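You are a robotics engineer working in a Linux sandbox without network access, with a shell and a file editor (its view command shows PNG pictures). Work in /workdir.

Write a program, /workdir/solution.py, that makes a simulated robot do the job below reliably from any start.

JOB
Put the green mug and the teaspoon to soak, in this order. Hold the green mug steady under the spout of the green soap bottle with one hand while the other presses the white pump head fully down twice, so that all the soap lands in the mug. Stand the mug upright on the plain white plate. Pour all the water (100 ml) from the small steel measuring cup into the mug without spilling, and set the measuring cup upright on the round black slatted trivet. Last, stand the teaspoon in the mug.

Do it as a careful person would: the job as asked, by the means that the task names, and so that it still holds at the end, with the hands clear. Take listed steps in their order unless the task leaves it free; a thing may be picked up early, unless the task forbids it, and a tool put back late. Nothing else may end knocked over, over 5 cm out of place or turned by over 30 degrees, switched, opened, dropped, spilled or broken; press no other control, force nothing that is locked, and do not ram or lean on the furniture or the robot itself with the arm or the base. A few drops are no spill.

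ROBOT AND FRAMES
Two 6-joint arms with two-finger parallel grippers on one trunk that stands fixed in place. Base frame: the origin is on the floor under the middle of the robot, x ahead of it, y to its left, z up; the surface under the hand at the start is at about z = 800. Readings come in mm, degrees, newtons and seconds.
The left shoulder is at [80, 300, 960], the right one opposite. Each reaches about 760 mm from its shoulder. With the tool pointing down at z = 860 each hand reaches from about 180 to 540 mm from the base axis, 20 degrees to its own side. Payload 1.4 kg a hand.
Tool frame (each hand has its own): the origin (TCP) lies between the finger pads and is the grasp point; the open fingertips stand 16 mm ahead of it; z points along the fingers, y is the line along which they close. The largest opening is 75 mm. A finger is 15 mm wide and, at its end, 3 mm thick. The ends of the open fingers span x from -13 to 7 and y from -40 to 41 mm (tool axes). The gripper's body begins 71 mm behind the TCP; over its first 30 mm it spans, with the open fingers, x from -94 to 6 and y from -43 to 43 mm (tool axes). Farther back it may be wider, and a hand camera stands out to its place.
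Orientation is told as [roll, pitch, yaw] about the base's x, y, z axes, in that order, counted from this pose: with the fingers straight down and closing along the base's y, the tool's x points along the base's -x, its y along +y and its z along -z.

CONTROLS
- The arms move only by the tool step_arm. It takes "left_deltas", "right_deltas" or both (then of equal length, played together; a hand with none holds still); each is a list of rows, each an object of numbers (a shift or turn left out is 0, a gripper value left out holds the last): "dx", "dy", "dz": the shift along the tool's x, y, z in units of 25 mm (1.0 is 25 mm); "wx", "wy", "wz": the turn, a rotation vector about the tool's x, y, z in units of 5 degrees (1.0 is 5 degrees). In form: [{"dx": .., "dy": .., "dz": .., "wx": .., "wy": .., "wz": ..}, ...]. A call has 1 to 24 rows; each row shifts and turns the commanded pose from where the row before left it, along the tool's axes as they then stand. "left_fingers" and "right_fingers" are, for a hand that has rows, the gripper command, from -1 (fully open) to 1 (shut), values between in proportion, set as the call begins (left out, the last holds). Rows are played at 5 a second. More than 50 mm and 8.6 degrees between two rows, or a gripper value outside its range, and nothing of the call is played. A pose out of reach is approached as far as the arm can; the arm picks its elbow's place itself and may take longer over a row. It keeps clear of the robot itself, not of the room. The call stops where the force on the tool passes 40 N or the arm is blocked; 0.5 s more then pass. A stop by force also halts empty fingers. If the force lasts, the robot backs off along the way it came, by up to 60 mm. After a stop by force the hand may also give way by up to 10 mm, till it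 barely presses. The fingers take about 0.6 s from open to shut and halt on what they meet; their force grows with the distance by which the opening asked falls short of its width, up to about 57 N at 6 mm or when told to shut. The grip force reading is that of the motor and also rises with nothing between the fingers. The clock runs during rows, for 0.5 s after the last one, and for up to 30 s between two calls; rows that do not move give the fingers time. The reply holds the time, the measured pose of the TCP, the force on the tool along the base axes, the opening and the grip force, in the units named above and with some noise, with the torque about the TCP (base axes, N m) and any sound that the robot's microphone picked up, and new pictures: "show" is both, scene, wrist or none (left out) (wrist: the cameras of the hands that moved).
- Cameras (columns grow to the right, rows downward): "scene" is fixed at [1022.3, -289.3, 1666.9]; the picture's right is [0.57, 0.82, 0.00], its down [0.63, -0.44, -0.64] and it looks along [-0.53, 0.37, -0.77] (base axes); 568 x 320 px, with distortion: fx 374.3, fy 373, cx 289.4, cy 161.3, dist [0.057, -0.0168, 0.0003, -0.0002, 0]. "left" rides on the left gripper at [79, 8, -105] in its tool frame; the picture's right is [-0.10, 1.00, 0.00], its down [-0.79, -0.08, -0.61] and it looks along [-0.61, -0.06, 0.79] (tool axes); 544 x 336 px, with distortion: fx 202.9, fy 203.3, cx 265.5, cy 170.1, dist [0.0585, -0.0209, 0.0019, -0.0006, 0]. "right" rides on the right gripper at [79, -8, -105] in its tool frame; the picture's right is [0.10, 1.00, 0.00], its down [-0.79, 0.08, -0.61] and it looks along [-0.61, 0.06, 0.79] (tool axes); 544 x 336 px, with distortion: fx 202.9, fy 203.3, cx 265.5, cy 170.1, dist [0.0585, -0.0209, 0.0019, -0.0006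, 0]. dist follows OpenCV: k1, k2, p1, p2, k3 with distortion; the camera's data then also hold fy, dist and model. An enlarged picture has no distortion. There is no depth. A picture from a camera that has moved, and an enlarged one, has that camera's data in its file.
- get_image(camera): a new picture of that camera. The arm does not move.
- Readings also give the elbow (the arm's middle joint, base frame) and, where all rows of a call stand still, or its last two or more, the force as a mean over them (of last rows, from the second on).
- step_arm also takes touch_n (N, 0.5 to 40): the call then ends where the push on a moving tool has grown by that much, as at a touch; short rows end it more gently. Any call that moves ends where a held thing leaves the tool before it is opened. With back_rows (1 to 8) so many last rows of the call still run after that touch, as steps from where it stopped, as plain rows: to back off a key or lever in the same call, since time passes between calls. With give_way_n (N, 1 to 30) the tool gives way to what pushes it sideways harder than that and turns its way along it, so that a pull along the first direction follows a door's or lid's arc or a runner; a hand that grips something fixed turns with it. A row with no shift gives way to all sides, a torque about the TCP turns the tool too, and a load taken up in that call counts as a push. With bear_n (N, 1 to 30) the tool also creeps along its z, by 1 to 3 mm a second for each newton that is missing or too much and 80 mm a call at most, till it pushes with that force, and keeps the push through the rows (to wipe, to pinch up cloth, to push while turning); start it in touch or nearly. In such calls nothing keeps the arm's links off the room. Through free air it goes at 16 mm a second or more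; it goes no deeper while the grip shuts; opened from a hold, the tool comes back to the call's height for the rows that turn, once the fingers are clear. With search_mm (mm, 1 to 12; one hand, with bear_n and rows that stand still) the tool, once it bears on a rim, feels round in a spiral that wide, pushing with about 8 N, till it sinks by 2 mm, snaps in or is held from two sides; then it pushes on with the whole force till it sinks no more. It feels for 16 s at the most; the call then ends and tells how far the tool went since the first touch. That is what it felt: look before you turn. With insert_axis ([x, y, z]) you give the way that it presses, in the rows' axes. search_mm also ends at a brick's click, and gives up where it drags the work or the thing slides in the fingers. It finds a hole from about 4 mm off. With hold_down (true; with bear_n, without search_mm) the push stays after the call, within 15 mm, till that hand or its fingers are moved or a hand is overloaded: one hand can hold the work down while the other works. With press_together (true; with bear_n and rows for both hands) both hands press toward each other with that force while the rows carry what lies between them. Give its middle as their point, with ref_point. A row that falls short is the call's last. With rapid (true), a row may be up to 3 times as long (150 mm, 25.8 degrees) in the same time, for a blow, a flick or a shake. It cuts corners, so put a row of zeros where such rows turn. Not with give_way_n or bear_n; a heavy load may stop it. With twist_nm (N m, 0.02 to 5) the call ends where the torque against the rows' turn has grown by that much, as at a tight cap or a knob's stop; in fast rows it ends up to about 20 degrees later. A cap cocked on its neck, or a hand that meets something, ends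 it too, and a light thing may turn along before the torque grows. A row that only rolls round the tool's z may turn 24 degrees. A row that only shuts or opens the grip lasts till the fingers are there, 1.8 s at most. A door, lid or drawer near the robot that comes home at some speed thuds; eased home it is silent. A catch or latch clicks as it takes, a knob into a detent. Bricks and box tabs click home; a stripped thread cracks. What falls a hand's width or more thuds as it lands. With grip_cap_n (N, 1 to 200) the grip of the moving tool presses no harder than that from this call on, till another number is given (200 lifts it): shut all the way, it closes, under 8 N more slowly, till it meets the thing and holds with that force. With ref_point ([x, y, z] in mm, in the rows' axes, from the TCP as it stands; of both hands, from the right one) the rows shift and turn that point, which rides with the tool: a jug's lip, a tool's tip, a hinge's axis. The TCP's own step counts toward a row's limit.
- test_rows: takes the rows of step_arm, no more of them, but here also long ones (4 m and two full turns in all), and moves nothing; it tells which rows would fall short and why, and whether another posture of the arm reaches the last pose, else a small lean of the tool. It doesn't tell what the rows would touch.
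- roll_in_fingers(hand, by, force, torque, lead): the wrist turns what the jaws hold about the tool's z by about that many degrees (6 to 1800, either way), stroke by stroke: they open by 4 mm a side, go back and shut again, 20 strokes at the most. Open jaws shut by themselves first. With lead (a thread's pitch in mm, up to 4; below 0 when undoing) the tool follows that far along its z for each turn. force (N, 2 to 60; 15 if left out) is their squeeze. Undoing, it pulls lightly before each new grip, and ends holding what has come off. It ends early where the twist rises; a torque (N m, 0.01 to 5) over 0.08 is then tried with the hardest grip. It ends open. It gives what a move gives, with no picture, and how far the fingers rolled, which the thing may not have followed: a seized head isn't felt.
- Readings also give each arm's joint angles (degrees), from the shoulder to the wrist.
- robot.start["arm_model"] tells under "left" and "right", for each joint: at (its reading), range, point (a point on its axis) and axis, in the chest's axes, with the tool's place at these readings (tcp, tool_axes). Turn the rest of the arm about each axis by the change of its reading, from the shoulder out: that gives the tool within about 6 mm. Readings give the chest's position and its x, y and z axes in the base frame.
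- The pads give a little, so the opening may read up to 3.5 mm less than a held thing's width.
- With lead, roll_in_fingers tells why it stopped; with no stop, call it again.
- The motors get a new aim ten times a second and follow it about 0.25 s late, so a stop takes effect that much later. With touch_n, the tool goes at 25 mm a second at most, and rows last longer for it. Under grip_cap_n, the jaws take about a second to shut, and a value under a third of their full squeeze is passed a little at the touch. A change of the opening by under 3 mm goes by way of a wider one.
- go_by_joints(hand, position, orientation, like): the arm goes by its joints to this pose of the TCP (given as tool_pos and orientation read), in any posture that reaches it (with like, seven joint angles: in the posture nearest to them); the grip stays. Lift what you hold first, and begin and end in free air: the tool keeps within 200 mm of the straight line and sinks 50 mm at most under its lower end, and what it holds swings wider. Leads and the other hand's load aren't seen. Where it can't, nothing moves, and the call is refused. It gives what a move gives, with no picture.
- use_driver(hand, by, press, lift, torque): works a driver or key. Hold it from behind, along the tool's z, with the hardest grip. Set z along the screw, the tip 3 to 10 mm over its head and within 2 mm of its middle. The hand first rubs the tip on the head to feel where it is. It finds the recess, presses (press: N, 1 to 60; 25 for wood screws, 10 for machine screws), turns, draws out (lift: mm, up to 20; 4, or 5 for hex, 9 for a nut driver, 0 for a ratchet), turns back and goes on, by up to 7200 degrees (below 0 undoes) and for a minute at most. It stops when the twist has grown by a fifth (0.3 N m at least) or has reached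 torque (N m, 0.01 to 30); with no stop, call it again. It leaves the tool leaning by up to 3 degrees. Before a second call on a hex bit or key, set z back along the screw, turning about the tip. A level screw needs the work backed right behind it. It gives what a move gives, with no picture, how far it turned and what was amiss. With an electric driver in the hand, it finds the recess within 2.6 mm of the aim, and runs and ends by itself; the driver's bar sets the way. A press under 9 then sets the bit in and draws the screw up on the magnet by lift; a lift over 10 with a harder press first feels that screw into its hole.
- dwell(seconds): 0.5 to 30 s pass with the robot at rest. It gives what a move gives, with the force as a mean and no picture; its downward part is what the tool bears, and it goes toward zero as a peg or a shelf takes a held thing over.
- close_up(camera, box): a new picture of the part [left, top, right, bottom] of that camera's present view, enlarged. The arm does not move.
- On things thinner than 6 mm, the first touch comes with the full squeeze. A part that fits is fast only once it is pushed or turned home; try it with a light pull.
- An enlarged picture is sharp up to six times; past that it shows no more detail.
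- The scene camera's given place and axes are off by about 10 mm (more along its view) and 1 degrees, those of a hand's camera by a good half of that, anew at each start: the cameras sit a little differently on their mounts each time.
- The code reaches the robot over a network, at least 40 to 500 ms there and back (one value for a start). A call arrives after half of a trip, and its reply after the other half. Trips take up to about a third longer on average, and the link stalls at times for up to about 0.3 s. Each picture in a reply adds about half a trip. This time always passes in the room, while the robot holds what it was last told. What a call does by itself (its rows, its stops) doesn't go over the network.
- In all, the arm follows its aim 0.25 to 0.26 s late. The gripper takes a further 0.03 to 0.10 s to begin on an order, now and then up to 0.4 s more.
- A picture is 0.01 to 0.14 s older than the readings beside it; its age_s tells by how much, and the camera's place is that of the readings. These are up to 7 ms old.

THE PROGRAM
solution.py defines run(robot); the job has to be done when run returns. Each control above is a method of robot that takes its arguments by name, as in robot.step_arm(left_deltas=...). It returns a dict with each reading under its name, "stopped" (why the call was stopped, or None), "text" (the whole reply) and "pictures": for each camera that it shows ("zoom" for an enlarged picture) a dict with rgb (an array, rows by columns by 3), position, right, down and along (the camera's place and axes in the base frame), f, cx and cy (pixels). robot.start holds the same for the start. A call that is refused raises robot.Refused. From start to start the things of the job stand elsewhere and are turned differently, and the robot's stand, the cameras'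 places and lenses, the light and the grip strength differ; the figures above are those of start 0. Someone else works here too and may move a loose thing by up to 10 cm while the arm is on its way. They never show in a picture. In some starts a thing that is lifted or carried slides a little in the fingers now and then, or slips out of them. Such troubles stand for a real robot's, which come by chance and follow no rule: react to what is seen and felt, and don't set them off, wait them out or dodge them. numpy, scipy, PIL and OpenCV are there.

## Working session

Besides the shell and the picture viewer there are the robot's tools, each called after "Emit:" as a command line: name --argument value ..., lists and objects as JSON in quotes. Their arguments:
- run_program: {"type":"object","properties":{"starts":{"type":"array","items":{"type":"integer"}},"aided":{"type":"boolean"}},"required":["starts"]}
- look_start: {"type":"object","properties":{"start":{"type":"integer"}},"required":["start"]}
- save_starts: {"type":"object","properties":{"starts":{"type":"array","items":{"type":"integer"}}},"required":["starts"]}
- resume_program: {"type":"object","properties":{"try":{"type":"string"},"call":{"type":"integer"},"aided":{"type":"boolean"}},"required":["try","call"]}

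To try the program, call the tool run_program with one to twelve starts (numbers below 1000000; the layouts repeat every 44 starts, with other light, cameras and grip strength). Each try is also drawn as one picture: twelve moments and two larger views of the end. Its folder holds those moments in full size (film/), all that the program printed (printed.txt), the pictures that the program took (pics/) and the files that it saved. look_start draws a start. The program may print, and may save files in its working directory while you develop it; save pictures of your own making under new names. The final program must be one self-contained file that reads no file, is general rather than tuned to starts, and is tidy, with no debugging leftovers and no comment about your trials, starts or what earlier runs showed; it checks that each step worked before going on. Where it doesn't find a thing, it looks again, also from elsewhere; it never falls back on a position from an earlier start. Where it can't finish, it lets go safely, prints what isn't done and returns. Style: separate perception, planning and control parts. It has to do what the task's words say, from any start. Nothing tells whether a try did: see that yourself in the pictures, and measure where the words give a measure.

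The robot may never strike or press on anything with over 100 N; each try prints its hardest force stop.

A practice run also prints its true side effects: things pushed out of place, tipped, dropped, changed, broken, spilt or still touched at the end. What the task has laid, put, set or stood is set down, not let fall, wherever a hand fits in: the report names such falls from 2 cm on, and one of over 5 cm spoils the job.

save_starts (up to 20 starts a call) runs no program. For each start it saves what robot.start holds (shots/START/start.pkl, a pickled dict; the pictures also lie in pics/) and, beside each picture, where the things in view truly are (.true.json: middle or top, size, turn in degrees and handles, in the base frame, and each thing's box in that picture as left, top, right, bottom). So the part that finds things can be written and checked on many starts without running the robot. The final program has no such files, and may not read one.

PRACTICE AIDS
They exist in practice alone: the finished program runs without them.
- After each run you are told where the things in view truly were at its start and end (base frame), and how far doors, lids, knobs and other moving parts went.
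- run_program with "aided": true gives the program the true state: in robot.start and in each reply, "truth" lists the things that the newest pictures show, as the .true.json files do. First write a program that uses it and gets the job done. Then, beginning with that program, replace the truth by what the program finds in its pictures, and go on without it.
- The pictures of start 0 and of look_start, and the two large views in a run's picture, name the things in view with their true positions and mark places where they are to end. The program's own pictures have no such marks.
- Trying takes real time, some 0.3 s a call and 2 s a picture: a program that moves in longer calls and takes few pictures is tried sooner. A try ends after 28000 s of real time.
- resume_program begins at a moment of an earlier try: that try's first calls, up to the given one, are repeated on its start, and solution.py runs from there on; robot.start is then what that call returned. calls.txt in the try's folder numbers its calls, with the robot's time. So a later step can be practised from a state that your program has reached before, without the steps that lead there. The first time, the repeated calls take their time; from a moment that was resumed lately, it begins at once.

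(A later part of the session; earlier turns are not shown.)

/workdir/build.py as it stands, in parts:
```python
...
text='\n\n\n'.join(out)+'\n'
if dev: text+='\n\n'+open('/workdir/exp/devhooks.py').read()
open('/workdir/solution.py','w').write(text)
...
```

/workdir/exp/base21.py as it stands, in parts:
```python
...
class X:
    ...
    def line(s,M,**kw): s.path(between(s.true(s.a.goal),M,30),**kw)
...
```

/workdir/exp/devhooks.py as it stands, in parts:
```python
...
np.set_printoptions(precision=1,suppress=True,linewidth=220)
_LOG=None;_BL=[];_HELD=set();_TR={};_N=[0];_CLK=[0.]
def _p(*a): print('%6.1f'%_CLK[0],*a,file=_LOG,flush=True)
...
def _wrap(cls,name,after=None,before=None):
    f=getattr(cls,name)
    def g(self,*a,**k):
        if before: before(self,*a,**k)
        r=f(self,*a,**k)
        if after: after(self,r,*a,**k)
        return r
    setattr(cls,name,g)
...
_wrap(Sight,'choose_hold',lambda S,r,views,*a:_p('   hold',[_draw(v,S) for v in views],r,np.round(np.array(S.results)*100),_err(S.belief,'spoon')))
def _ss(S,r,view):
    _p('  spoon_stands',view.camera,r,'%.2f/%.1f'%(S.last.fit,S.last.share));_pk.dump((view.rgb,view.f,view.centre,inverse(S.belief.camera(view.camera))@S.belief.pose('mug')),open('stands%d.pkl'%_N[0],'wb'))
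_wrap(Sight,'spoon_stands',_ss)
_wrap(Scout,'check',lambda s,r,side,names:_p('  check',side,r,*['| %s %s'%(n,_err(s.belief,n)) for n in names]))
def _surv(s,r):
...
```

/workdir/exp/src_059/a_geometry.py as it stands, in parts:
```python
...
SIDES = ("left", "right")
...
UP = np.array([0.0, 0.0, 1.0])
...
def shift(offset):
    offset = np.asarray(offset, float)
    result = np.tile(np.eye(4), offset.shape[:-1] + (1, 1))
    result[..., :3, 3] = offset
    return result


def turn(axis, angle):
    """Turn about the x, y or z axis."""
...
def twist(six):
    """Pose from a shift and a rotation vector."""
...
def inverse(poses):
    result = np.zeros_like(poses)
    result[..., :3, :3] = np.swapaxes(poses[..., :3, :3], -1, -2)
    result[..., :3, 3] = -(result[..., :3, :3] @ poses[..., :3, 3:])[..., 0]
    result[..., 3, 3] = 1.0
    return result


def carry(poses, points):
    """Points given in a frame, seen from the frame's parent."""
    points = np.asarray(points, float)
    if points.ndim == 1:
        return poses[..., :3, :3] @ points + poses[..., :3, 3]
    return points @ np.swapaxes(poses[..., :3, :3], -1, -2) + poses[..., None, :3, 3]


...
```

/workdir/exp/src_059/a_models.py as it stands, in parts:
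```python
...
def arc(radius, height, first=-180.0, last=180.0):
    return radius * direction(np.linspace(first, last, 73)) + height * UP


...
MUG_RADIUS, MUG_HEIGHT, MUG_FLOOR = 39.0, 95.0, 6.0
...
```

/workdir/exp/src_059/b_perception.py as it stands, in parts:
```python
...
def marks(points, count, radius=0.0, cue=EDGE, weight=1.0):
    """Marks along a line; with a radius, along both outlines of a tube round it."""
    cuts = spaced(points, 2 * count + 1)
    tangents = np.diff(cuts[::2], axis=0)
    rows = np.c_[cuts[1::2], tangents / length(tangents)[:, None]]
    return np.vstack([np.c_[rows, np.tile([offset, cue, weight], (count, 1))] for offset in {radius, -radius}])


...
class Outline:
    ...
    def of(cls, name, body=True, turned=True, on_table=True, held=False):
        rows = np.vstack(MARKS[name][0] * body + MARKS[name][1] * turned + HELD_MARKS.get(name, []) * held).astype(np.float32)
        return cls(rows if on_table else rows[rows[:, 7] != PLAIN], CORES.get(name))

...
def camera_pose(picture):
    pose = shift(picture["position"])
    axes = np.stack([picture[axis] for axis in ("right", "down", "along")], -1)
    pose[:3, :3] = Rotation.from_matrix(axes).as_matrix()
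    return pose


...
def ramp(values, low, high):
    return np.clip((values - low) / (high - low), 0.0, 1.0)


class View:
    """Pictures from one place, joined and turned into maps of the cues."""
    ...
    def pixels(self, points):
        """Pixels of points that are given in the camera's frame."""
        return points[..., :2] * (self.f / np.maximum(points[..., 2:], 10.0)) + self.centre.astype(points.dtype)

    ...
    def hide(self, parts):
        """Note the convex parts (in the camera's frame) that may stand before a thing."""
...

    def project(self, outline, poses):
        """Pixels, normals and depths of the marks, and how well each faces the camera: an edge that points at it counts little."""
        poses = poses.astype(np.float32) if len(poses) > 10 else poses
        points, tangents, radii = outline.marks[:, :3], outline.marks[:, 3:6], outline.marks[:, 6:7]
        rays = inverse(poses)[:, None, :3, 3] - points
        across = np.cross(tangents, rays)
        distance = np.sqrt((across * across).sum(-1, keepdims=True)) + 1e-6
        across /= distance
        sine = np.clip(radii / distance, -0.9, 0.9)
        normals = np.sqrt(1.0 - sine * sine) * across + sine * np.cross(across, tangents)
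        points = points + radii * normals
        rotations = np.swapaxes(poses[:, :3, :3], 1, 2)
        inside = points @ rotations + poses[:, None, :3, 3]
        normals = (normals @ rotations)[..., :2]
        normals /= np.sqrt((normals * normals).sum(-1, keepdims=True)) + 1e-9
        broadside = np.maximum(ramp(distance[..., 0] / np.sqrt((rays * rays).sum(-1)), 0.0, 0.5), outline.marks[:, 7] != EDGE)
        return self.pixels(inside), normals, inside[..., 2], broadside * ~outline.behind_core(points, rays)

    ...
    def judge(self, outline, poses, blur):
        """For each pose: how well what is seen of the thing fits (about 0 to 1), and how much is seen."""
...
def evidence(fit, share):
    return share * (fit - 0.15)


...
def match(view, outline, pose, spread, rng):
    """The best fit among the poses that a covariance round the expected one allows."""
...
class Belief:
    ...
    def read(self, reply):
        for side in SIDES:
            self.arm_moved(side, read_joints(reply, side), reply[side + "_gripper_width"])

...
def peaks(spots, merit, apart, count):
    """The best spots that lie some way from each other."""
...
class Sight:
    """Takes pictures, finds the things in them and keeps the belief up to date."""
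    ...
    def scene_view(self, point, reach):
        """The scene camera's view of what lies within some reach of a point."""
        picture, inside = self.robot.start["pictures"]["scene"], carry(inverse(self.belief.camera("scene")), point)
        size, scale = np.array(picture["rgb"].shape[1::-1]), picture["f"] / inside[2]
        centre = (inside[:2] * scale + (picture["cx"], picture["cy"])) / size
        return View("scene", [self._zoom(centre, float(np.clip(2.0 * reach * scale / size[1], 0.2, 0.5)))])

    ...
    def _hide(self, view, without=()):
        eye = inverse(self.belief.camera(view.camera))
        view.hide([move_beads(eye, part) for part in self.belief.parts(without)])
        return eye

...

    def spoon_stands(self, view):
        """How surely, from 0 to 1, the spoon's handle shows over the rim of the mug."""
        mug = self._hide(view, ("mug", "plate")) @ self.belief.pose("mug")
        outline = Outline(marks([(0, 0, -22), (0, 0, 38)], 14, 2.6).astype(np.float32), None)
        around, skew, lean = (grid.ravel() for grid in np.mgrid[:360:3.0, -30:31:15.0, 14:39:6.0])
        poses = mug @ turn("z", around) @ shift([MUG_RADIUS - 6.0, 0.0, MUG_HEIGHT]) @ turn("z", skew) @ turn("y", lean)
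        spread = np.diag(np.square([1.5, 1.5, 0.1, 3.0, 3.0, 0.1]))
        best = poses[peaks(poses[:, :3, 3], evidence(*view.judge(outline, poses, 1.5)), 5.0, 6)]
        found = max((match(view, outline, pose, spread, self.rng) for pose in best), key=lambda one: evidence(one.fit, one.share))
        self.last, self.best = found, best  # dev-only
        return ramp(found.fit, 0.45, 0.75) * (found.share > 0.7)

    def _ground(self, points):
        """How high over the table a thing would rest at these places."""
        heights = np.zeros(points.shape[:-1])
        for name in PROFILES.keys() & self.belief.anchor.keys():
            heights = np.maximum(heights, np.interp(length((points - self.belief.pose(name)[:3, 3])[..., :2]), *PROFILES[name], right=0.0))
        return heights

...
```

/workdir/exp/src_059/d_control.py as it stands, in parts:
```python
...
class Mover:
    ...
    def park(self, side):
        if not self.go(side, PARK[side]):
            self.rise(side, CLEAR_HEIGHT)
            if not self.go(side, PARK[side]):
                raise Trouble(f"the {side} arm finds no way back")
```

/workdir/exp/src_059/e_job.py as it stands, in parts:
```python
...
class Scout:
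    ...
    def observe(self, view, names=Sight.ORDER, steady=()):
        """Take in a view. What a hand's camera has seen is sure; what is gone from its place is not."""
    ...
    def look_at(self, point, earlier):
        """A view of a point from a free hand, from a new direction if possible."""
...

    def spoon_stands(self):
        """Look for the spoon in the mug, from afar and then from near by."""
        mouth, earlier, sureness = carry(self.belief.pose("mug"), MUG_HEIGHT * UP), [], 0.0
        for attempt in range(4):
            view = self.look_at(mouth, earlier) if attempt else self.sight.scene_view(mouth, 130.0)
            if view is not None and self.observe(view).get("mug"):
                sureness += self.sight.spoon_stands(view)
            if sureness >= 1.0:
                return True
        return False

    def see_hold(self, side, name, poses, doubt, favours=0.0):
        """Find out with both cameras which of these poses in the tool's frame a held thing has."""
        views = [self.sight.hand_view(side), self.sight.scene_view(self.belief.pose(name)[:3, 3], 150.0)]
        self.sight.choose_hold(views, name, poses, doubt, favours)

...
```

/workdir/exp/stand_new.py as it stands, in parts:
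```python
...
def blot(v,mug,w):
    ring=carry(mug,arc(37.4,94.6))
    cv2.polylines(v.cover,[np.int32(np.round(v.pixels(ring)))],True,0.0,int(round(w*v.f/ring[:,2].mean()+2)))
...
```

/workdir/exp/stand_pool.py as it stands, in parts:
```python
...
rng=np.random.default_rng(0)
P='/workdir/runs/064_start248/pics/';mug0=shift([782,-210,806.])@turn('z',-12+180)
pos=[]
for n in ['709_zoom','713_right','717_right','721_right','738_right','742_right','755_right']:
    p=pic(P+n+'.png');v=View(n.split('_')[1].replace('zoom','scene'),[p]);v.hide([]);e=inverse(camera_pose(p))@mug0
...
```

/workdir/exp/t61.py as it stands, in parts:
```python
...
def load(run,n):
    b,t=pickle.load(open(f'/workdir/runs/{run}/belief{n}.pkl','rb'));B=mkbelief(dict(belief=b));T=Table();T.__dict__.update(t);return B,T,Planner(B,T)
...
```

View /workdir/view/neg.png

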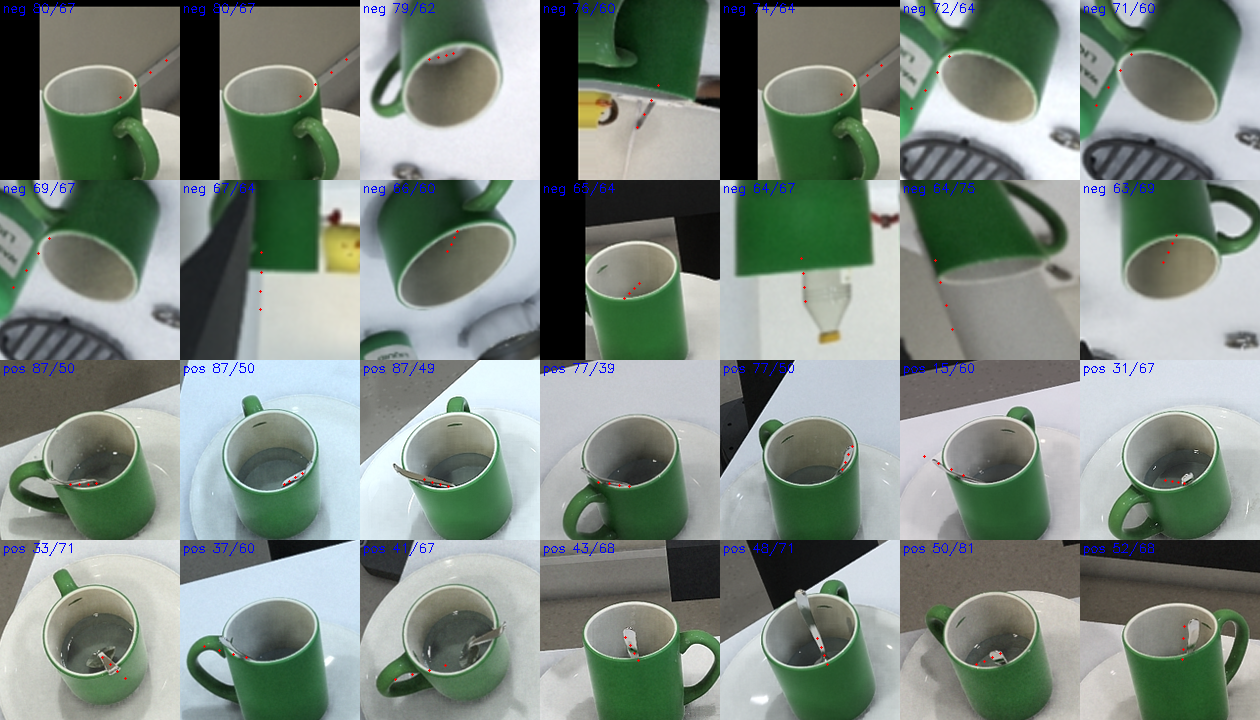

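```bash
cd /workdir && PYTHONPATH=tools:$PYTHONPATH python3 - <<'E'
from sub import *
B='/workdir/src/b_perception.py';E_='/workdir/src/e_job.py'
s=open(B).read()
a=s.index('    def spoon_stands(self, view):');b=s.index('    def _ground(self, points):')
s=s[:a]+'''    def mouth_in(self, view):
        """The unturned pose of the mug in a view, from which its rim is blotted out, as that looks much like a spoon's handle."""
        mug = self._hide(view, ("mug", "plate")) @ shift(self.belief.pose("mug")[:3, 3])
        view.blot(carry(mug, arc(37.4, 94.6)), 5.0)
        return mug

    def spoon_stands(self, sightings):
        """Whether several views, each given with the mug's pose in it, show a spoon's handle at the same place over the rim."""
        outline = Outline(marks([(0, 0, -12), (0, 0, 40)], 14, 2.8).astype(np.float32))
        around, skew, lean = (grid.ravel() for grid in np.mgrid[:360:3.0, -30:31:10.0, 14:45:6.0])
        poses = turn("z", around) @ shift([MUG_RADIUS - 6.0, 0.0, MUG_HEIGHT]) @ turn("z", skew) @ turn("y", lean)
        merit = sum(evidence(*view.judge(outline, mug @ poses, 1.5)) for view, mug in sightings)
        spread = np.diag(np.square([1.5, 1.5, 0.1, 3.0, 3.0, 0.1]))
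        for pose in poses[peaks(carry(poses, 20.0 * UP), merit, 5.0, 6)]:
            found = [match(view, outline, mug @ pose, spread, self.rng) for view, mug in sightings]
            if sum(ramp(one.fit * one.share, 0.15, 0.42) for one in found) >= 2.0:
                return True
        return False

'''+s[b:]
s=s.replace('''    def project(self, outline, poses):''','''    def blot(self, line, width):
        """Leave out what lies on a line (in the camera's frame)."""
        cv2.polylines(self.cover, [np.int32(self.pixels(line) + 0.5)], False, 0.0, int(width * self.f / line[:, 2].mean() + 2.5))

    def project(self, outline, poses):''')
open(B,'w').write(s)
s=open(E_).read()
a=s.index('    def spoon_stands(self):');b=s.index('    def see_hold(')
s=s[:a]+'''    def spoon_stands(self):
        """Look for the spoon in the mug, from afar and then from near by, till the views agree."""
        mouth, earlier, sightings = carry(self.belief.pose("mug"), MUG_HEIGHT * UP), [], []
        for attempt in range(6):
            view = self.look_at(mouth, earlier) if attempt else self.sight.scene_view(mouth, 130.0)
            if view is not None and self.observe(view).get("mug"):
                sightings.append((view, self.sight.mouth_in(view)))
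                if self.sight.spoon_stands(sightings):
                    return True
        return False

'''+s[b:]
open(E_,'w').write(s)
H='/workdir/exp/devhooks.py'
s=open(H).read()
a=s.index('def _ss(S,r,view):');b=s.index("_wrap(Scout,'check'")
s=s[:a]+'''_wrap(Sight,'spoon_stands',lambda S,r,sg:_p('  spoon_stands',len(sg),r))
def _collect(sc,tag):
    mouth,earlier,out=carry(sc.belief.pose('mug'),MUG_HEIGHT*UP),[],[]
    for sd in SIDES: sc.mover.park(sd)
    for attempt in range(6):
        v=sc.look_at(mouth,earlier) if attempt else sc.sight.scene_view(mouth,130.)
        ok=v is not None and sc.observe(v).get('mug')
        _p('  collect',tag,attempt,ok)
        if ok:
            mug=sc.sight._hide(v,('mug','plate'))@shift(sc.belief.pose('mug')[:3,3])
            out.append(dict(camera=v.camera,png=cv2.imencode('.png',v.rgb)[1],f=v.f,centre=v.centre,blank=np.packbits(v.blank),cover=v.cover.astype(np.float16),mug=mug))
    _pk.dump(out,open('set_%s.pkl'%tag,'wb'))
if COLLECT:
    _wrap(Scout,'spoon_stands',lambda s,r:_collect(s,'pos'))
    _DONE=[]
    def _before_step(J):
        if J.steps[0].thing=='spoon' and not _DONE: _DONE.append(1);_collect(J.scout,'neg')
    _wrap(Job,'do_step',before=_before_step)
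'''+s[b:]
s=s.replace("_LOG=None;","COLLECT=True;_LOG=None;",1)
open(H,'w').write(s)
E
grep -n "^def arc" -A6 src/*.py; python3 build.py dev && cat > exp/t248b.py <<'E'
from held import *
import json
from PIL import Image
def pic(f):
    p=json.load(open(f[:-4]+'.json'));p['rgb']=np.array(Image.open(f).convert('RGB'));return p
rng=np.random.default_rng(0);S=Sight(None,None)
P='/workdir/runs/064_start248/pics/';mug0=shift([782,-210,806.]);sg=[]
for n in ['709_zoom','713_right','717_right','721_right','738_right','742_right']:
    p=pic(P+n+'.png');v=View(n.split('_')[1].replace('zoom','scene'),[p]);v.hide([]);e=inverse(camera_pose(p))@mug0
    f=match(v,Outline.of('mug',on_table=False,turned=False),e,np.diag(np.square([18,18,15,3,3,.1] if 'right' in n else [3,3,2,.5,.5,.1])),rng);m=e@twist(f.step)
    v.blot(carry(m,arc(37.4,94.6)),5.);sg.append((v,m));print(n,S.spoon_stands(sg))
E
cd exp && python3 t248b.py
```

```text
src/a_models.py:17:def arc(radius, height, first=-180.0, last=180.0):
src/a_models.py-18-    return radius * direction(np.linspace(first, last, 73)) + height * UP
src/a_models.py-19-
src/a_models.py-20-
src/a_models.py-21-def move_beads(poses, spheres):
src/a_models.py-22-    centres = carry(poses, spheres[..., :3])
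src/a_models.py-23-    return np.concatenate([centres, np.broadcast_to(spheres[..., 3:], centres.shape[:-1] + (1,))], -1)
2646 lines DEV
709_zoom False
713_right False
717_right True
721_right True
738_right True
742_right True
```

Emit:
run_program --starts '[260,261,262,263,264,265,266,267,268,269,270,271]' --aided true

```text
start 260: the program ran to its end; ended at 828 s after 695 calls; force stops 0; side effects: spilled 19 ml or g; something was spilt; picture: runs/065_start260/film.png
truly, at the start (base frame, mm): mug middle [415.0, -179.0, 847.0], turned -29.0 degrees; soap pump middle [569.0, -200.0, 965.0], slid to -0.0 (shut 0.0, open 13.0); side plate middle [372.0, -430.0, 810.0], turned -90.0 degrees; measuring cup middle [376.0, -20.0, 826.0], turned -88.0 degrees; trivet middle [751.0, -93.0, 809.0], turned 15.0 degrees; teaspoon middle [610.0, 165.0, 807.0], turned 59.0 degrees; soap bottle middle [580.0, -200.0, 866.0], turned 0.0 degrees; kitchen roll middle [370.0, -650.0, 915.0], turned 90.0 degrees; small tray middle [767.0, -374.0, 810.0], turned 90.0 degrees; plastic cup middle [773.0, -424.0, 841.0], turned 65.0 degrees; measuring jug middle [780.0, 150.0, 872.0], turned 50.0 degrees
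truly, at the end (base frame, mm): mug middle [372.0, -450.0, 854.0], turned -102.0 degrees; soap pump middle [569.0, -200.0, 965.0], slid to -0.0 (shut 0.0, open 13.0); side plate middle [372.0, -430.0, 810.0], turned -90.0 degrees; measuring cup middle [695.0, -81.0, 844.0], turned -180.0 degrees; trivet middle [751.0, -93.0, 809.0], turned 15.0 degrees; teaspoon middle [393.0, -419.0, 877.0], turned -143.0 degrees; kitchen roll middle [370.0, -650.0, 915.0], turned 90.0 degrees
truly, parts that move: soap pump slides from 0 (shut) to 13 (open) mm: -0 at the start, -0 to 3.1 on the way, -0 at the end; thermometer button slides from 0 (shut) to 2 (open) mm: -0 at the start, -0 to -0 on the way, -0 at the end
water in the mug: the right arm was stopped: stopped in row 9 (right hand): the held thing left the tool; the commanded pose is now the measured one
teaspoon in the mug: the spoon is no longer in the fingers
All steps done.
In doubt: the cup fell with the water in it, so some may have been spilt

start 261: the program ran to its end; ended at 868 s after 585 calls; force stops 0; side effects: none; picture: runs/065_start261/film.png
truly, at the start (base frame, mm): mug middle [422.0, -132.0, 847.0], turned -1.0 degrees; soap pump middle [519.0, -250.0, 965.0], slid to -0.0 (shut 0.0, open 13.0); side plate middle [378.0, -440.0, 810.0], turned 179.0 degrees; measuring cup middle [329.0, 42.0, 826.0], turned 164.0 degrees; trivet middle [724.0, -172.0, 809.0], turned 92.0 degrees; teaspoon middle [549.0, 89.0, 807.0], turned -125.0 degrees; soap bottle middle [530.0, -250.0, 866.0], turned 0.0 degrees; small tray middle [717.0, -424.0, 810.0], turned 90.0 degrees; plastic cup middle [723.0, -474.0, 841.0], turned 65.0 degrees; measuring jug middle [730.0, 100.0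, 872.0], turned 50.0 degrees; kitchen roll middle [320.0, -700.0, 915.0], turned 90.0 degrees
truly, at the end (base frame, mm): mug middle [403.0, -461.0, 854.0], turned -41.0 degrees; soap pump middle [519.0, -251.0, 965.0], slid to -0.0 (shut 0.0, open 13.0); side plate middle [378.0, -440.0, 810.0], turned 179.0 degrees; measuring cup middle [642.0, -181.0, 844.0], turned 179.0 degrees; trivet middle [724.0, -172.0, 809.0], turned 92.0 degrees; teaspoon middle [402.0, -467.0, 877.0], turned 132.0 degrees; kitchen roll middle [320.0, -700.0, 915.0], turned 90.0 degrees
truly, parts that move: soap pump slides from 0 (shut) to 13 (open) mm: -0 at the start, -0 to 3.2 on the way, -0 at the end; thermometer button slides from 0 (shut) to 2 (open) mm: -0 at the start, -0 to -0 on the way, -0 at the end
All steps done.

start 262: the program ran to its end; ended at 804 s after 781 calls; force stops 0; side effects: none; picture: runs/065_start262/film.png
truly, at the start (base frame, mm): mug middle [634.0, -109.0, 847.0], turned 50.0 degrees; soap pump middle [756.0, -22.0, 965.0], slid to -0.0 (shut 0.0, open 13.0); side plate middle [783.0, -306.0, 810.0], turned -39.0 degrees; measuring cup middle [599.0, 17.0, 826.0], turned -139.0 degrees; trivet middle [771.0, 177.0, 809.0], turned 135.0 degrees; teaspoon middle [472.0, 223.0, 807.0], turned 128.0 degrees; measuring jug middle [658.0, 375.0, 872.0], turned 95.0 degrees
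truly, at the end (base frame, mm): mug middle [758.0, -306.0, 854.0], turned -180.0 degrees; soap pump middle [756.0, -22.0, 965.0], slid to -0.0 (shut 0.0, open 13.0); side plate middle [783.0, -306.0, 810.0], turned -39.0 degrees; measuring cup middle [730.0, 189.0, 844.0], turned 165.0 degrees; trivet middle [771.0, 177.0, 809.0], turned 135.0 degrees; teaspoon middle [783.0, -328.0, 879.0], turned 95.0 degrees
truly, parts that move: soap pump slides from 0 (shut) to 13 (open) mm: -0 at the start, -0 to 3.3 on the way, -0 at the end
measuring cup on the trivet: the cup slid in the fingers
teaspoon in the mug: the spoon is gone from its place
All steps done.

start 263: the program ran to its end; ended at 767 s after 623 calls; force stops 0; side effects: none; picture: runs/065_start263/film.png
truly, at the start (base frame, mm): mug middle [372.0, 100.0, 847.0], turned 177.0 degrees; soap pump middle [519.0, 50.0, 965.0], slid to -0.0 (shut 0.0, open 13.0); side plate middle [347.0, -183.0, 810.0], turned 27.0 degrees; measuring cup middle [390.0, 405.0, 826.0], turned 86.0 degrees; trivet middle [721.0, 150.0, 809.0], turned 23.0 degrees; teaspoon middle [550.0, 412.0, 807.0], turned 138.0 degrees; kitchen roll middle [317.0, -400.0, 915.0], turned 85.0 degrees; soap bottle middle [530.0, 50.0, 866.0], turned 0.0 degrees; frying pan middle [686.0, -366.0, 840.0], turned 109.0 degrees; measuring jug middle [730.0, 400.0, 872.0], turned 50.0 degrees; plastic cup middle [723.0, -174.0, 841.0], turned 65.0 degrees; small tray middle [717.0, -124.0, 810.0], turned 90.0 degrees; skimmer middle [350.0, -700.0, 809.0], turned 90.0 degrees; tongs middle [485.0, -705.0, 815.0], turned 90.0 degrees
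truly, at the end (base frame, mm): mug middle [338.0, -170.0, 854.0], turned 125.0 degrees; soap pump middle [519.0, 50.0, 965.0], slid to -0.0 (shut 0.0, open 13.0); side plate middle [347.0, -183.0, 810.0], turned 27.0 degrees; measuring cup middle [681.0, 148.0, 844.0], turned -179.0 degrees; trivet middle [721.0, 150.0, 809.0], turned 23.0 degrees; teaspoon middle [348.0, -207.0, 877.0], turned 91.0 degrees; kitchen roll middle [317.0, -400.0, 915.0], turned 85.0 degrees; skimmer middle [350.0, -700.0, 809.0], turned 90.0 degrees
truly, parts that move: soap pump slides from 0 (shut) to 13 (open) mm: -0 at the start, -0 to 3.6 on the way, -0 at the end; thermometer button slides from 0 (shut) to 2 (open) mm: -0 at the start, -0 to -0 on the way, -0 at the end
All steps done.

start 264: the program ran to its end; ended at 390 s after 321 calls; force stops 0; side effects: stored mug tipped; picture: runs/065_start264/film.png
truly, at the start (base frame, mm): mug middle [494.0, 59.0, 847.0], turned 109.0 degrees; soap pump middle [619.0, 50.0, 965.0], slid to -0.0 (shut 0.0, open 13.0); side plate middle [461.0, -190.0, 810.0], turned 28.0 degrees; measuring cup middle [497.0, 198.0, 826.0], turned 165.0 degrees; trivet middle [770.0, 180.0, 809.0], turned 90.0 degrees; teaspoon middle [632.0, 191.0, 807.0], turned -105.0 degrees; kitchen roll middle [420.0, -400.0, 915.0], turned 90.0 degrees; frying pan middle [786.0, -366.0, 840.0], turned 109.0 degrees; plastic cup middle [823.0, -174.0, 841.0], turned 65.0 degrees; soap bottle middle [630.0, 50.0, 866.0], turned 0.0 degrees; small tray middle [817.0, -124.0, 810.0], turned 90.0 degrees; skimmer middle [450.0, -700.0, 809.0], turned 90.0 degrees; tongs middle [585.0, -705.0, 815.0], turned 90.0 degrees; measuring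 jug middle [830.0, 400.0, 872.0], turned 50.0 degrees
truly, at the end (base frame, mm): mug middle [541.0, 44.0, 844.0], turned 117.0 degrees; soap pump middle [619.0, 50.0, 965.0], slid to -0.0 (shut 0.0, open 13.0); side plate middle [461.0, -190.0, 810.0], turned 28.0 degrees; measuring cup middle [497.0, 198.0, 826.0], turned 165.0 degrees; trivet middle [770.0, 180.0, 809.0], turned 90.0 degrees; teaspoon middle [632.0, 191.0, 807.0], turned -105.0 degrees; kitchen roll middle [420.0, -400.0, 915.0], turned 90.0 degrees
truly, parts that move: soap pump slides from 0 (shut) to 13 (open) mm: -0 at the start, -0 to -0 on the way, -0 at the end; thermometer button slides from 0 (shut) to 2 (open) mm: -0 at the start, -0 to -0 on the way, -0 at the end
soap in the mug: the right arm was stopped: stopped in row 8 (right hand): the held thing left the tool; the commanded pose is now the measured one
Giving up: the mug was not found
Not done: soap in the mug, mug on the plate, water in the mug, measuring cup on the trivet, teaspoon in the mug

start 265: the program ran to its end; ended at 603 s after 588 calls; force stops 0; side effects: none; picture: runs/065_start265/film.png
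truly, at the start (base frame, mm): mug middle [313.0, -251.0, 847.0], turned 129.0 degrees; soap pump middle [519.0, -250.0, 965.0], slid to -0.0 (shut 0.0, open 13.0); side plate middle [329.0, -475.0, 810.0], turned 24.0 degrees; measuring cup middle [304.0, 42.0, 826.0], turned 138.0 degrees; trivet middle [727.0, -155.0, 809.0], turned 93.0 degrees; teaspoon middle [576.0, 59.0, 807.0], turned -68.0 degrees; soap bottle middle [530.0, -250.0, 866.0], turned 0.0 degrees; small tray middle [717.0, -424.0, 810.0], turned 90.0 degrees; plastic cup middle [723.0, -474.0, 841.0], turned 65.0 degrees; measuring jug middle [730.0, 100.0, 872.0], turned 50.0 degrees; kitchen roll middle [320.0, -700.0, 915.0], turned 90.0 degrees
truly, at the end (base frame, mm): mug middle [327.0, -457.0, 854.0], turned 91.0 degrees; soap pump middle [519.0, -250.0, 965.0], slid to -0.0 (shut 0.0, open 13.0); side plate middle [329.0, -475.0, 810.0], turned 24.0 degrees; measuring cup middle [650.0, -165.0, 844.0], turned 179.0 degrees; trivet middle [727.0, -155.0, 809.0], turned 93.0 degrees; teaspoon middle [337.0, -455.0, 877.0], turned -102.0 degrees; kitchen roll middle [320.0, -700.0, 915.0], turned 90.0 degrees; soap bottle middle [530.0, -250.0, 866.0], turned 0.0 degrees
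truly, parts that move: soap pump slides from 0 (shut) to 13 (open) mm: -0 at the start, -0 to 3.5 on the way, -0 at the end; thermometer button slides from 0 (shut) to 2 (open) mm: -0 at the start, -0 to -0 on the way, -0 at the end
teaspoon in the mug: the spoon has been moved
All steps done.

start 266: the program ran to its end; ended at 841 s after 755 calls; force stops 0; side effects: none; picture: runs/065_start266/film.png
truly, at the start (base frame, mm): mug middle [635.0, -73.0, 847.0], turned -35.0 degrees; soap pump middle [756.0, 49.0, 965.0], slid to -0.0 (shut 0.0, open 13.0); side plate middle [767.0, -198.0, 810.0], turned 135.0 degrees; measuring cup middle [500.0, 139.0, 826.0], turned 144.0 degrees; trivet middle [771.0, 247.0, 809.0], turned 135.0 degrees; teaspoon middle [535.0, 295.0, 807.0], turned 141.0 degrees; measuring jug middle [658.0, 445.0, 872.0], turned 95.0 degrees; soap bottle middle [764.0, 57.0, 866.0], turned 45.0 degrees
truly, at the end (base frame, mm): mug middle [754.0, -201.0, 854.0], turned -165.0 degrees; soap pump middle [756.0, 49.0, 965.0], slid to -0.0 (shut 0.0, open 13.0); side plate middle [767.0, -198.0, 810.0], turned 135.0 degrees; measuring cup middle [730.0, 235.0, 844.0], turned -164.0 degrees; trivet middle [771.0, 247.0, 809.0], turned 135.0 degrees; teaspoon middle [792.0, -207.0, 878.0], turned 155.0 degrees
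truly, parts that move: soap pump slides from 0 (shut) to 13 (open) mm: -0 at the start, -0 to 2.6 on the way, -0 at the end
All steps done.

start 267: the program ran to its end; ended at 600 s after 538 calls; force stops 0; side effects: none; picture: runs/065_start267/film.png
truly, at the start (base frame, mm): mug middle [415.0, 80.0, 847.0], turned 176.0 degrees; soap pump middle [569.0, 0.0, 965.0], slid to -0.0 (shut 0.0, open 13.0); side plate middle [405.0, -227.0, 810.0], turned 114.0 degrees; measuring cup middle [478.0, 280.0, 826.0], turned 94.0 degrees; trivet middle [754.0, 113.0, 809.0], turned -75.0 degrees; teaspoon middle [617.0, 338.0, 807.0], turned 61.0 degrees; kitchen roll middle [370.0, -450.0, 915.0], turned 90.0 degrees; soap bottle middle [580.0, 0.0, 866.0], turned 0.0 degrees; measuring jug middle [780.0, 350.0, 872.0], turned 50.0 degrees; plastic cup middle [773.0, -224.0, 841.0], turned 65.0 degrees; small tray middle [767.0, -174.0, 810.0], turned 90.0 degrees; frying pan middle [736.0, -416.0, 840.0], turned 109.0 degrees
truly, at the end (base frame, mm): mug middle [393.0, -218.0, 854.0], turned 151.0 degrees; soap pump middle [569.0, 0.0, 965.0], slid to -0.0 (shut 0.0, open 13.0); side plate middle [405.0, -227.0, 810.0], turned 114.0 degrees; measuring cup middle [717.0, 123.0, 844.0], turned 166.0 degrees; trivet middle [754.0, 113.0, 809.0], turned -75.0 degrees; teaspoon middle [404.0, -249.0, 878.0], turned 87.0 degrees; kitchen roll middle [370.0, -450.0, 915.0], turned 90.0 degrees
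truly, parts that move: soap pump slides from 0 (shut) to 13 (open) mm: -0 at the start, -0 to 2.3 on the way, -0 at the end
All steps done.

start 268: the program ran to its end; ended at 805 s after 741 calls; force stops 0; side effects: none; picture: runs/065_start268/film.png
truly, at the start (base frame, mm): mug middle [561.0, -152.0, 847.0], turned -130.0 degrees; soap pump middle [756.0, -22.0, 965.0], slid to -0.0 (shut 0.0, open 13.0); side plate middle [768.0, -304.0, 810.0], turned -48.0 degrees; measuring cup middle [477.0, 1.0, 826.0], turned 152.0 degrees; trivet middle [771.0, 177.0, 809.0], turned 135.0 degrees; teaspoon middle [557.0, 140.0, 807.0], turned 11.0 degrees; measuring jug middle [658.0, 375.0, 872.0], turned 95.0 degrees
truly, at the end (base frame, mm): mug middle [758.0, -303.0, 854.0], turned -180.0 degrees; soap pump middle [756.0, -22.0, 965.0], slid to -0.0 (shut 0.0, open 13.0); side plate middle [768.0, -304.0, 810.0], turned -47.0 degrees; measuring cup middle [730.0, 188.0, 844.0], turned 165.0 degrees; trivet middle [771.0, 177.0, 809.0], turned 135.0 degrees; teaspoon middle [796.0, -313.0, 878.0], turned 146.0 degrees
truly, parts that move: soap pump slides from 0 (shut) to 13 (open) mm: -0 at the start, -0 to 3 on the way, -0 at the end; thermometer button slides from 0 (shut) to 2 (open) mm: -0 at the start, -0 to -0 on the way, -0 at the end
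water in the mug: the right arm was stopped: stopped in row 8 (right hand): the held thing left the tool; the commanded pose is now the measured one
water in the mug: the right arm was stopped: stopped in row 8 (right hand): the held thing left the tool; the commanded pose is now the measured one
All steps done.
In doubt: the cup fell with the water in it, so some may have been spilt
In doubt: the cup fell with the water in it, so some may have been spilt

start 269: the program ran to its end; ended at 780 s after 704 calls; force stops 0; side effects: none; picture: runs/065_start269/film.png
truly, at the start (base frame, mm): mug middle [468.0, -238.0, 847.0], turned -114.0 degrees; soap pump middle [569.0, -300.0, 965.0], slid to -0.0 (shut 0.0, open 13.0); side plate middle [383.0, -484.0, 810.0], turned -137.0 degrees; measuring cup middle [386.0, -48.0, 826.0], turned -103.0 degrees; trivet middle [775.0, -182.0, 809.0], turned 176.0 degrees; teaspoon middle [583.0, -67.0, 807.0], turned -81.0 degrees; soap bottle middle [580.0, -300.0, 866.0], turned 0.0 degrees; small tray middle [767.0, -474.0, 810.0], turned 90.0 degrees; plastic cup middle [773.0, -524.0, 841.0], turned 65.0 degrees
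truly, at the end (base frame, mm): mug middle [397.0, -493.0, 854.0], turned -32.0 degrees; soap pump middle [569.0, -300.0, 965.0], slid to -0.0 (shut 0.0, open 13.0); side plate middle [383.0, -484.0, 810.0], turned -137.0 degrees; measuring cup middle [739.0, -183.0, 844.0], turned 180.0 degrees; trivet middle [775.0, -182.0, 809.0], turned 176.0 degrees; teaspoon middle [400.0, -485.0, 875.0], turned 179.0 degrees; kitchen roll middle [370.0, -750.0, 915.0], turned 90.0 degrees
truly, parts that move: soap pump slides from 0 (shut) to 13 (open) mm: -0 at the start, -0 to 3.3 on the way, -0 at the end; thermometer button slides from 0 (shut) to 2 (open) mm: -0 at the start, -0 to -0 on the way, -0 at the end
soap in the mug: the mug needs another way
All steps done.

start 270: the program ran to its end; ended at 614 s after 573 calls; force stops 0; side effects: none; picture: runs/065_start270/film.png
truly, at the start (base frame, mm): mug middle [406.0, 105.0, 847.0], turned 135.0 degrees; soap pump middle [569.0, 100.0, 965.0], slid to -0.0 (shut 0.0, open 13.0); side plate middle [438.0, -86.0, 810.0], turned -90.0 degrees; measuring cup middle [422.0, 374.0, 826.0], turned -36.0 degrees; trivet middle [777.0, 222.0, 809.0], turned -86.0 degrees; teaspoon middle [621.0, 301.0, 807.0], turned 86.0 degrees; kitchen roll middle [370.0, -350.0, 915.0], turned 90.0 degrees; soap bottle middle [580.0, 100.0, 866.0], turned 0.0 degrees; plastic cup middle [773.0, -124.0, 841.0], turned 65.0 degrees; measuring jug middle [780.0, 450.0, 872.0], turned 50.0 degrees; frying pan middle [736.0, -316.0, 840.0], turned 109.0 degrees; small tray middle [767.0, -74.0, 810.0], turned 90.0 degrees; skimmer middle [400.0, -650.0, 809.0], turned 90.0 degrees
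truly, at the end (base frame, mm): mug middle [433.0, -73.0, 854.0], turned 120.0 degrees; soap pump middle [569.0, 100.0, 965.0], slid to -0.0 (shut 0.0, open 13.0); side plate middle [438.0, -86.0, 810.0], turned -90.0 degrees; measuring cup middle [724.0, 211.0, 844.0], turned -180.0 degrees; trivet middle [777.0, 222.0, 809.0], turned -86.0 degrees; teaspoon middle [441.0, -111.0, 879.0], turned 99.0 degrees; kitchen roll middle [370.0, -350.0, 915.0], turned 90.0 degrees; skimmer middle [400.0, -650.0, 809.0], turned 90.0 degrees
truly, parts that move: soap pump slides from 0 (shut) to 13 (open) mm: -0 at the start, -0 to 2.4 on the way, -0 at the end; thermometer button slides from 0 (shut) to 2 (open) mm: -0 at the start, -0 to -0 on the way, -0 at the end
All steps done.

start 271: the program ran to its end; ended at 710 s after 614 calls; force stops 0; side effects: none; picture: runs/065_start271/film.png
truly, at the start (base frame, mm): mug middle [475.0, 58.0, 847.0], turned -54.0 degrees; soap pump middle [619.0, 50.0, 965.0], slid to -0.0 (shut 0.0, open 13.0); side plate middle [540.0, -150.0, 810.0], turned 90.0 degrees; measuring cup middle [434.0, 233.0, 826.0], turned -33.0 degrees; trivet middle [770.0, 180.0, 809.0], turned 90.0 degrees; teaspoon middle [624.0, 196.0, 807.0], turned 94.0 degrees; kitchen roll middle [420.0, -400.0, 915.0], turned 90.0 degrees; frying pan middle [786.0, -366.0, 840.0], turned 109.0 degrees; plastic cup middle [823.0, -174.0, 841.0], turned 65.0 degrees; soap bottle middle [630.0, 50.0, 866.0], turned 0.0 degrees; small tray middle [817.0, -124.0, 810.0], turned 90.0 degrees; skimmer middle [450.0, -700.0, 809.0], turned 90.0 degrees; measuring jug middle [830.0, 400.0, 872.0], turned 50.0 degrees
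truly, at the end (base frame, mm): mug middle [547.0, -165.0, 854.0], turned -61.0 degrees; soap pump middle [619.0, 50.0, 965.0], slid to -0.0 (shut 0.0, open 13.0); side plate middle [540.0, -150.0, 810.0], turned 90.0 degrees; measuring cup middle [704.0, 215.0, 844.0], turned 135.0 degrees; trivet middle [770.0, 180.0, 809.0], turned 90.0 degrees; teaspoon middle [539.0, -172.0, 877.0], turned 101.0 degrees; kitchen roll middle [420.0, -400.0, 915.0], turned 90.0 degrees
truly, parts that move: soap pump slides from 0 (shut) to 13 (open) mm: -0 at the start, -0 to 3.7 on the way, -0 at the end; thermometer button slides from 0 (shut) to 2 (open) mm: -0 at the start, -0 to -0 on the way, -0 at the end
All steps done.
```

```bash
cd /workdir; for n in 268 260 264; do echo "=== $n"; grep -n "TROUBLE" runs/065_start$n/log.txt | head -2 | cut -d: -f1 | while read l; do sed -n "$((l-17)),$((l+4))p" runs/065_start$n/log.txt | cut -c1-190; echo ..; done; done
```

```text
=== 268
 272.5   check right {'cup': True} | cup err[-3  0  0] y0 tilt 0/0
 275.2       step r 4 [439.   19.1 882.6] w 44.4 F [0.6 2.  0.4] 
 276.4       step r 2 [438.3  19.4 884.9] w 44.4 F [-1.2 -2.7 -1.8] 
 276.4     settled right miss 1.4 W -0.0
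 277.5    view 55 right bottle:?0.76/0.3/0 trivet:0.75/1.0/0 plate:F-0.05/0.6/0 mug:0.68/0.5/0 cup:0.72/1.0/0 spoon:0.61/1.0/0 
 277.5    view 56 scene bottle:0.57/1.0/0 trivet:?0.91/0.3/0 cup:0.79/0.7/0 spoon:0.78/0.7/0 
 277.5   check right {'cup': True} | cup err[-3  0  0] y0 tilt 0/0
 280.6       step r 7 [437.6  21.7 842.4] w 44.4 F [-0.1  0.   2.2] 
 280.6     settled right miss 1.0 W -0.2
 281.8    view 57 right trivet:0.74/1.0/1 plate:?0.07/0.4/0 mug:?0.70/0.3/1 cup:0.64/0.8/0 spoon:F0.17/1.0/0 
 281.8    view 58 scene bottle:0.55/1.0/0 trivet:?0.91/0.3/0 cup:0.78/0.7/0 spoon:0.77/0.7/0 
 281.8   check right {'cup': True} | cup err[-3  0  0] y0 tilt 0/0
 283.8       step r 2 [438.  22. 842.] w 44.4 F [-1.7 -3.1  1. ] 
 283.8     settled right miss 1.9 W -0.0
 285.9       step r 6 [438.   22.1 842. ] w 18.0 F [-1.4 -3.5  0.9] 
 287.9       step r 6 [438.1  21.1 847.8] w 18.0 F [-2.4 -5.1 -3.8] 
 290.6       step r 8 [443.   21.7 897.7] w 0.0 F [-0.2  0.   0.4] stopped in row 8 (right hand): the held thing left the tool; the commanded pose is now the measured one
 292.3 TROUBLE the right arm was stopped: stopped in row 8 (right hand): the held thing left the tool; the commanded pose is now the measured one
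 292.3 RECOVER 58
 294.4       step l 6 [ 230.   431.  1129.6] w 19.9 F [-1.   0.4  0.9] 
 296.4       step r 6 [446.9  21.5 900.9] w 19.9 F [ 0.5  0.8 -1.9] 
 299.0       step r 8 [444.7  20.5 949.8] w 19.9 F [ 3.4  6.5 -0.3] 
..
 328.8    view 63 scene bottle:0.59/1.0/0 trivet:?0.92/0.3/0 cup:0.81/0.7/0 spoon:0.80/0.7/0 
 328.8   check right {'cup': True} | cup err[-3  0  0] y0 tilt 0/0
 331.2       step r 4 [439.1  27.  884.4] w 43.9 F [0.8 1.2 2.3] 
 331.2     settled right miss 0.6 W 0.1
 332.4    view 64 right bottle:?0.70/0.4/0 trivet:0.74/1.0/0 plate:?-0.02/0.7/0 mug:?0.65/0.4/0 cup:0.69/1.0/0 spoon:0.56/1.0/0 
 332.4    view 65 scene bottle:0.59/1.0/0 trivet:?0.92/0.3/0 cup:0.82/0.7/0 spoon:0.80/0.7/0 
 332.4   check right {'cup': True} | cup err[-3  0  0] y0 tilt 0/0
 335.2       step r 6 [438.5  27.7 843.2] w 43.9 F [-0.6  0.7  1.4] 
 335.2     settled right miss 1.1 W 0.0
 336.4    view 66 right trivet:0.76/1.0/0 plate:?0.02/0.3/0 cup:0.58/0.8/0 spoon:F0.21/1.0/0 
 336.4    view 67 scene bottle:0.59/1.0/0 trivet:?0.92/0.3/0 cup:0.81/0.7/0 spoon:0.80/0.7/0 
 336.4   check right {'cup': True} | cup err[-3  0  0] y0 tilt 0/0
 338.5       step r 2 [438.6  27.3 843. ] w 43.9 F [-3.6 -5.4  0.4] 
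 338.5     settled right miss 0.3 W 0.1
 340.8       step r 6 [438.7  27.4 843. ] w 18.0 F [-0.6 -1.1  0.1] 
 342.8       step r 6 [438.6  26.8 847.1] w 18.0 F [-1.  -2.4 -2. ] 
 345.6       step r 8 [443.2  27.4 899. ] w 0.0 F [ 0.1 -0.4 -0.1] stopped in row 8 (right hand): the held thing left the tool; the commanded pose is now the measured one
 347.4 TROUBLE the right arm was stopped: stopped in row 8 (right hand): the held thing left the tool; the commanded pose is now the measured one
 347.4 RECOVER 67
 349.5       step r 6 [447.1  26.7 901.6] w 19.9 F [ 0.   0.2 -1. ] 
 352.0       step r 8 [444.1  26.2 953.2] w 19.9 F [-5.7 -9.1 -3. ] 
 352.0     route right 1 m26 gaps [60. 60.] to [-39.  -33.7 100.5  68.2   2.9   2.9]
..
=== 260
 314.8   check right {'cup': True} | cup err[ 1 -2  0] y0 tilt 0/0
 318.5       step r 7 [378.5 -45.7 845.9] w 43.7 F [2.7 1.3 1.2] 
 318.5     settled right miss 1.1 W 0.3
 319.7    view 55 right jug:?0.61/0.3/0 cup:0.63/0.7/0 spoon:?0.07/1.0/0 
 319.7    view 56 scene bottle:?0.61/0.3/0,?0.61/0.3/0 cup:0.89/1.0/0 spoon:0.88/0.4/0 
 319.7   check right {'cup': True} | cup err[ 1 -2  0] y0 tilt 0/0
 322.2       step r 2 [379.  -45.6 846. ] w 43.7 F [2.3 0.5 1. ] 
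 322.2     settled right miss 1.1 W 0.3
 324.4       step r 6 [378.8 -45.5 845.8] w 17.1 F [0.2 0.5 0.9] 
 326.6       step r 6 [378.5 -45.4 849.1] w 17.1 F [-0.2  0.7 -4.4] 
 329.1       step r 8 [380.3 -44.5 897.5] w 17.1 F [ 0.2 -0.4 -4.7] 
 330.4    view 57 right jug:?0.58/0.3/1 cup:0.79/0.5/0 spoon:?0.27/1.0/2 
 330.4    view 58 scene bottle:0.67/0.6/0 cup:0.82/0.8/0 spoon:?0.86/0.3/0,?0.88/0.3/0 
 330.4   check right {'cup': True} | cup err[ 1 -1  2] y0 tilt 0/1
 330.4     route right 2 m26 gaps [51.6 24. ] to [ 12.6  -0.2 113.   57.9 -47.7 -74.9]
 336.7       step r 19 [ 380.3 -147.8  905.4] w 17.1 F [ 1.7 -0.4 -3.1] 
 339.4       step r 19 [ 388.  -176.   913.8] w 0.0 F [-0.1  0.2 -0.8] stopped in row 9 (right hand): the held thing left the tool; the commanded pose is now the measured one
 341.4 TROUBLE the right arm was stopped: stopped in row 9 (right hand): the held thing left the tool; the commanded pose is now the measured one
 341.4 RECOVER 58
 343.5       step l 6 [ 228.   432.8 1126.6] w 20.0 F [-0.3  1.2  0.6] 
 345.6       step r 6 [ 394.6 -173.1  922.2] w 20.0 F [-1.  -0.4 -1.8] 
 348.6       step r 9 [ 388.3 -176.6  971.5] w 20.0 F [-0.9 -1.  -3.1] 
..
 561.4       step l 2 [606.4 166.3 823.9] w 26.0 F [-5.1  1.4  0.3] 
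 563.1       step l 4 [610.7 167.7 827.1] w 26.0 F [-4.7  1.4 -0.8] 
 564.5       step l 2 [607.1 165.6 822.3] w 26.0 F [ 6.7 -1.8  0. ] 
 566.3       step l 4 [606.2 168.7 823. ] w 26.0 F [ 3.  -1.1 -2.5] 
 567.6       step l 2 [610.4 164.5 829.4] w 26.0 F [-0.2  0.5 -1.6] 
 567.6     settled left miss 3.5 W 0.3
 568.8    view 96 left jug:0.66/0.8/0 spoon:0.78/0.7/0 
 568.8    view 97 scene trivet:?0.78/0.3/1,?0.86/0.3/1 jug:0.77/1.0/0 spoon:0.78/0.4/0 
 568.8   check left {'spoon': True} | spoon err[1 1 0] y0 tilt 0/0
 571.6       step l 4 [610.7 164.3 829.7] w 26.0 F [ 8.3 -3.6  0.2] 
 572.9       step l 2 [607.3 166.  826.2] w 26.0 F [ 9.4 -3.4 -1. ] 
 572.9     settled left miss 1.7 W 0.2
 575.3       step l 7 [603.5 164.7 817.1] w 26.0 F [-1.2  0.7  5.3] 
 577.4 MOVED teaspoon [-3.  3.  0.] -10.0
 577.4       step l 6 [604.1 164.9 815.7] w 4.9 F [-5.5  1.2  1.7] 
 579.8       step l 7 [607.  163.7 822.1] w 4.8 F [ 9.4 -3.2 -0.4] 
 582.4       step l 8 [606.2 163.6 866.1] w 0.0 F [ 0.1 -0.8 -2. ] 
 582.4 TROUBLE the spoon is no longer in the fingers
 582.4 RECOVER 97
 584.5       step l 6 [606.6 163.2 868.6] w 20.0 F [ 1.4 -0.3 -1.4] 
 587.0       step l 7 [608.8 163.5 922.6] w 20.0 F [-3.9  0.6 -1.2] 
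 587.0     route left 1 m26 gaps [60. 60.] to [ 39.  -33.7 100.5  68.2  -2.9  -2.9]
..
=== 264
 115.7     settled right miss 2.0 W 0.5
 116.8    view 16 right bottle:0.59/0.7/0 mug:0.78/0.8/1 cup:?0.85/0.3/0 
 116.8    view 17 scene bottle:0.66/1.0/0 plate:0.96/1.0/0 mug:0.90/0.8/0 cup:0.89/1.0/0 spoon:0.76/0.4/0 
 116.8   check right {'mug': True} | mug err[0 1 1] y0 tilt 0/0
 120.0       step r 7 [504.2  15.7 903.3] w 34.3 F [2.7 2.5 2.5] 
 121.2       step r 2 [504.2  16.2 900.1] w 34.3 F [-5.3 -4.7  1. ] 
 121.2     settled right miss 1.1 W -0.4
 122.3    view 18 right bottle:0.61/0.6/2 mug:0.63/0.9/0 cup:?0.73/0.3/0 
 122.3    view 19 scene bottle:0.65/1.0/0 plate:0.96/1.0/0 mug:0.89/0.8/0 cup:0.89/1.0/0 spoon:0.78/0.4/0 
 122.3   check right {'mug': True} | mug err[0 1 1] y0 tilt 0/0
 124.5       step r 2 [504.   15.9 900.4] w 34.3 F [-0.5  0.1 -1. ] 
 125.7       step r 2 [504.2  13.3 899.3] w 34.3 F [ 4.2  3.1 -1.5] 
 125.7     settled right miss 1.3 W -0.2
 127.8 MOVED mug [-6. -4.  1.] 9.0
 127.8       step r 6 [504.1  13.8 899.9] w 9.1 F [1.  0.7 0.1] 
 130.2       step r 8 [504.9  15.1 904. ] w 8.8 F [-0.8 -0.6 -4.3] 
 133.2       step r 8 [514.1  22.6 976.5] w 0.0 F [-0.4  0.  -0.1] stopped in row 8 (right hand): the held thing left the tool; the commanded pose is now the measured one
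 134.9 TROUBLE the right arm was stopped: stopped in row 8 (right hand): the held thing left the tool; the commanded pose is now the measured one
 134.9 RECOVER 19
 137.0       step r 6 [522.3  30.2 998. ] w 20.0 F [ 2.7  1.2 -1.4] 
 139.3       step r 7 [493.9  23.2 972.8] w 20.0 F [ 4.3  3.2 -1.1] 
 141.5       step r 7 [ 494.4   24.1 1028.1] w 20.0 F [ 3.4  1.4 -2.6] 
..
```

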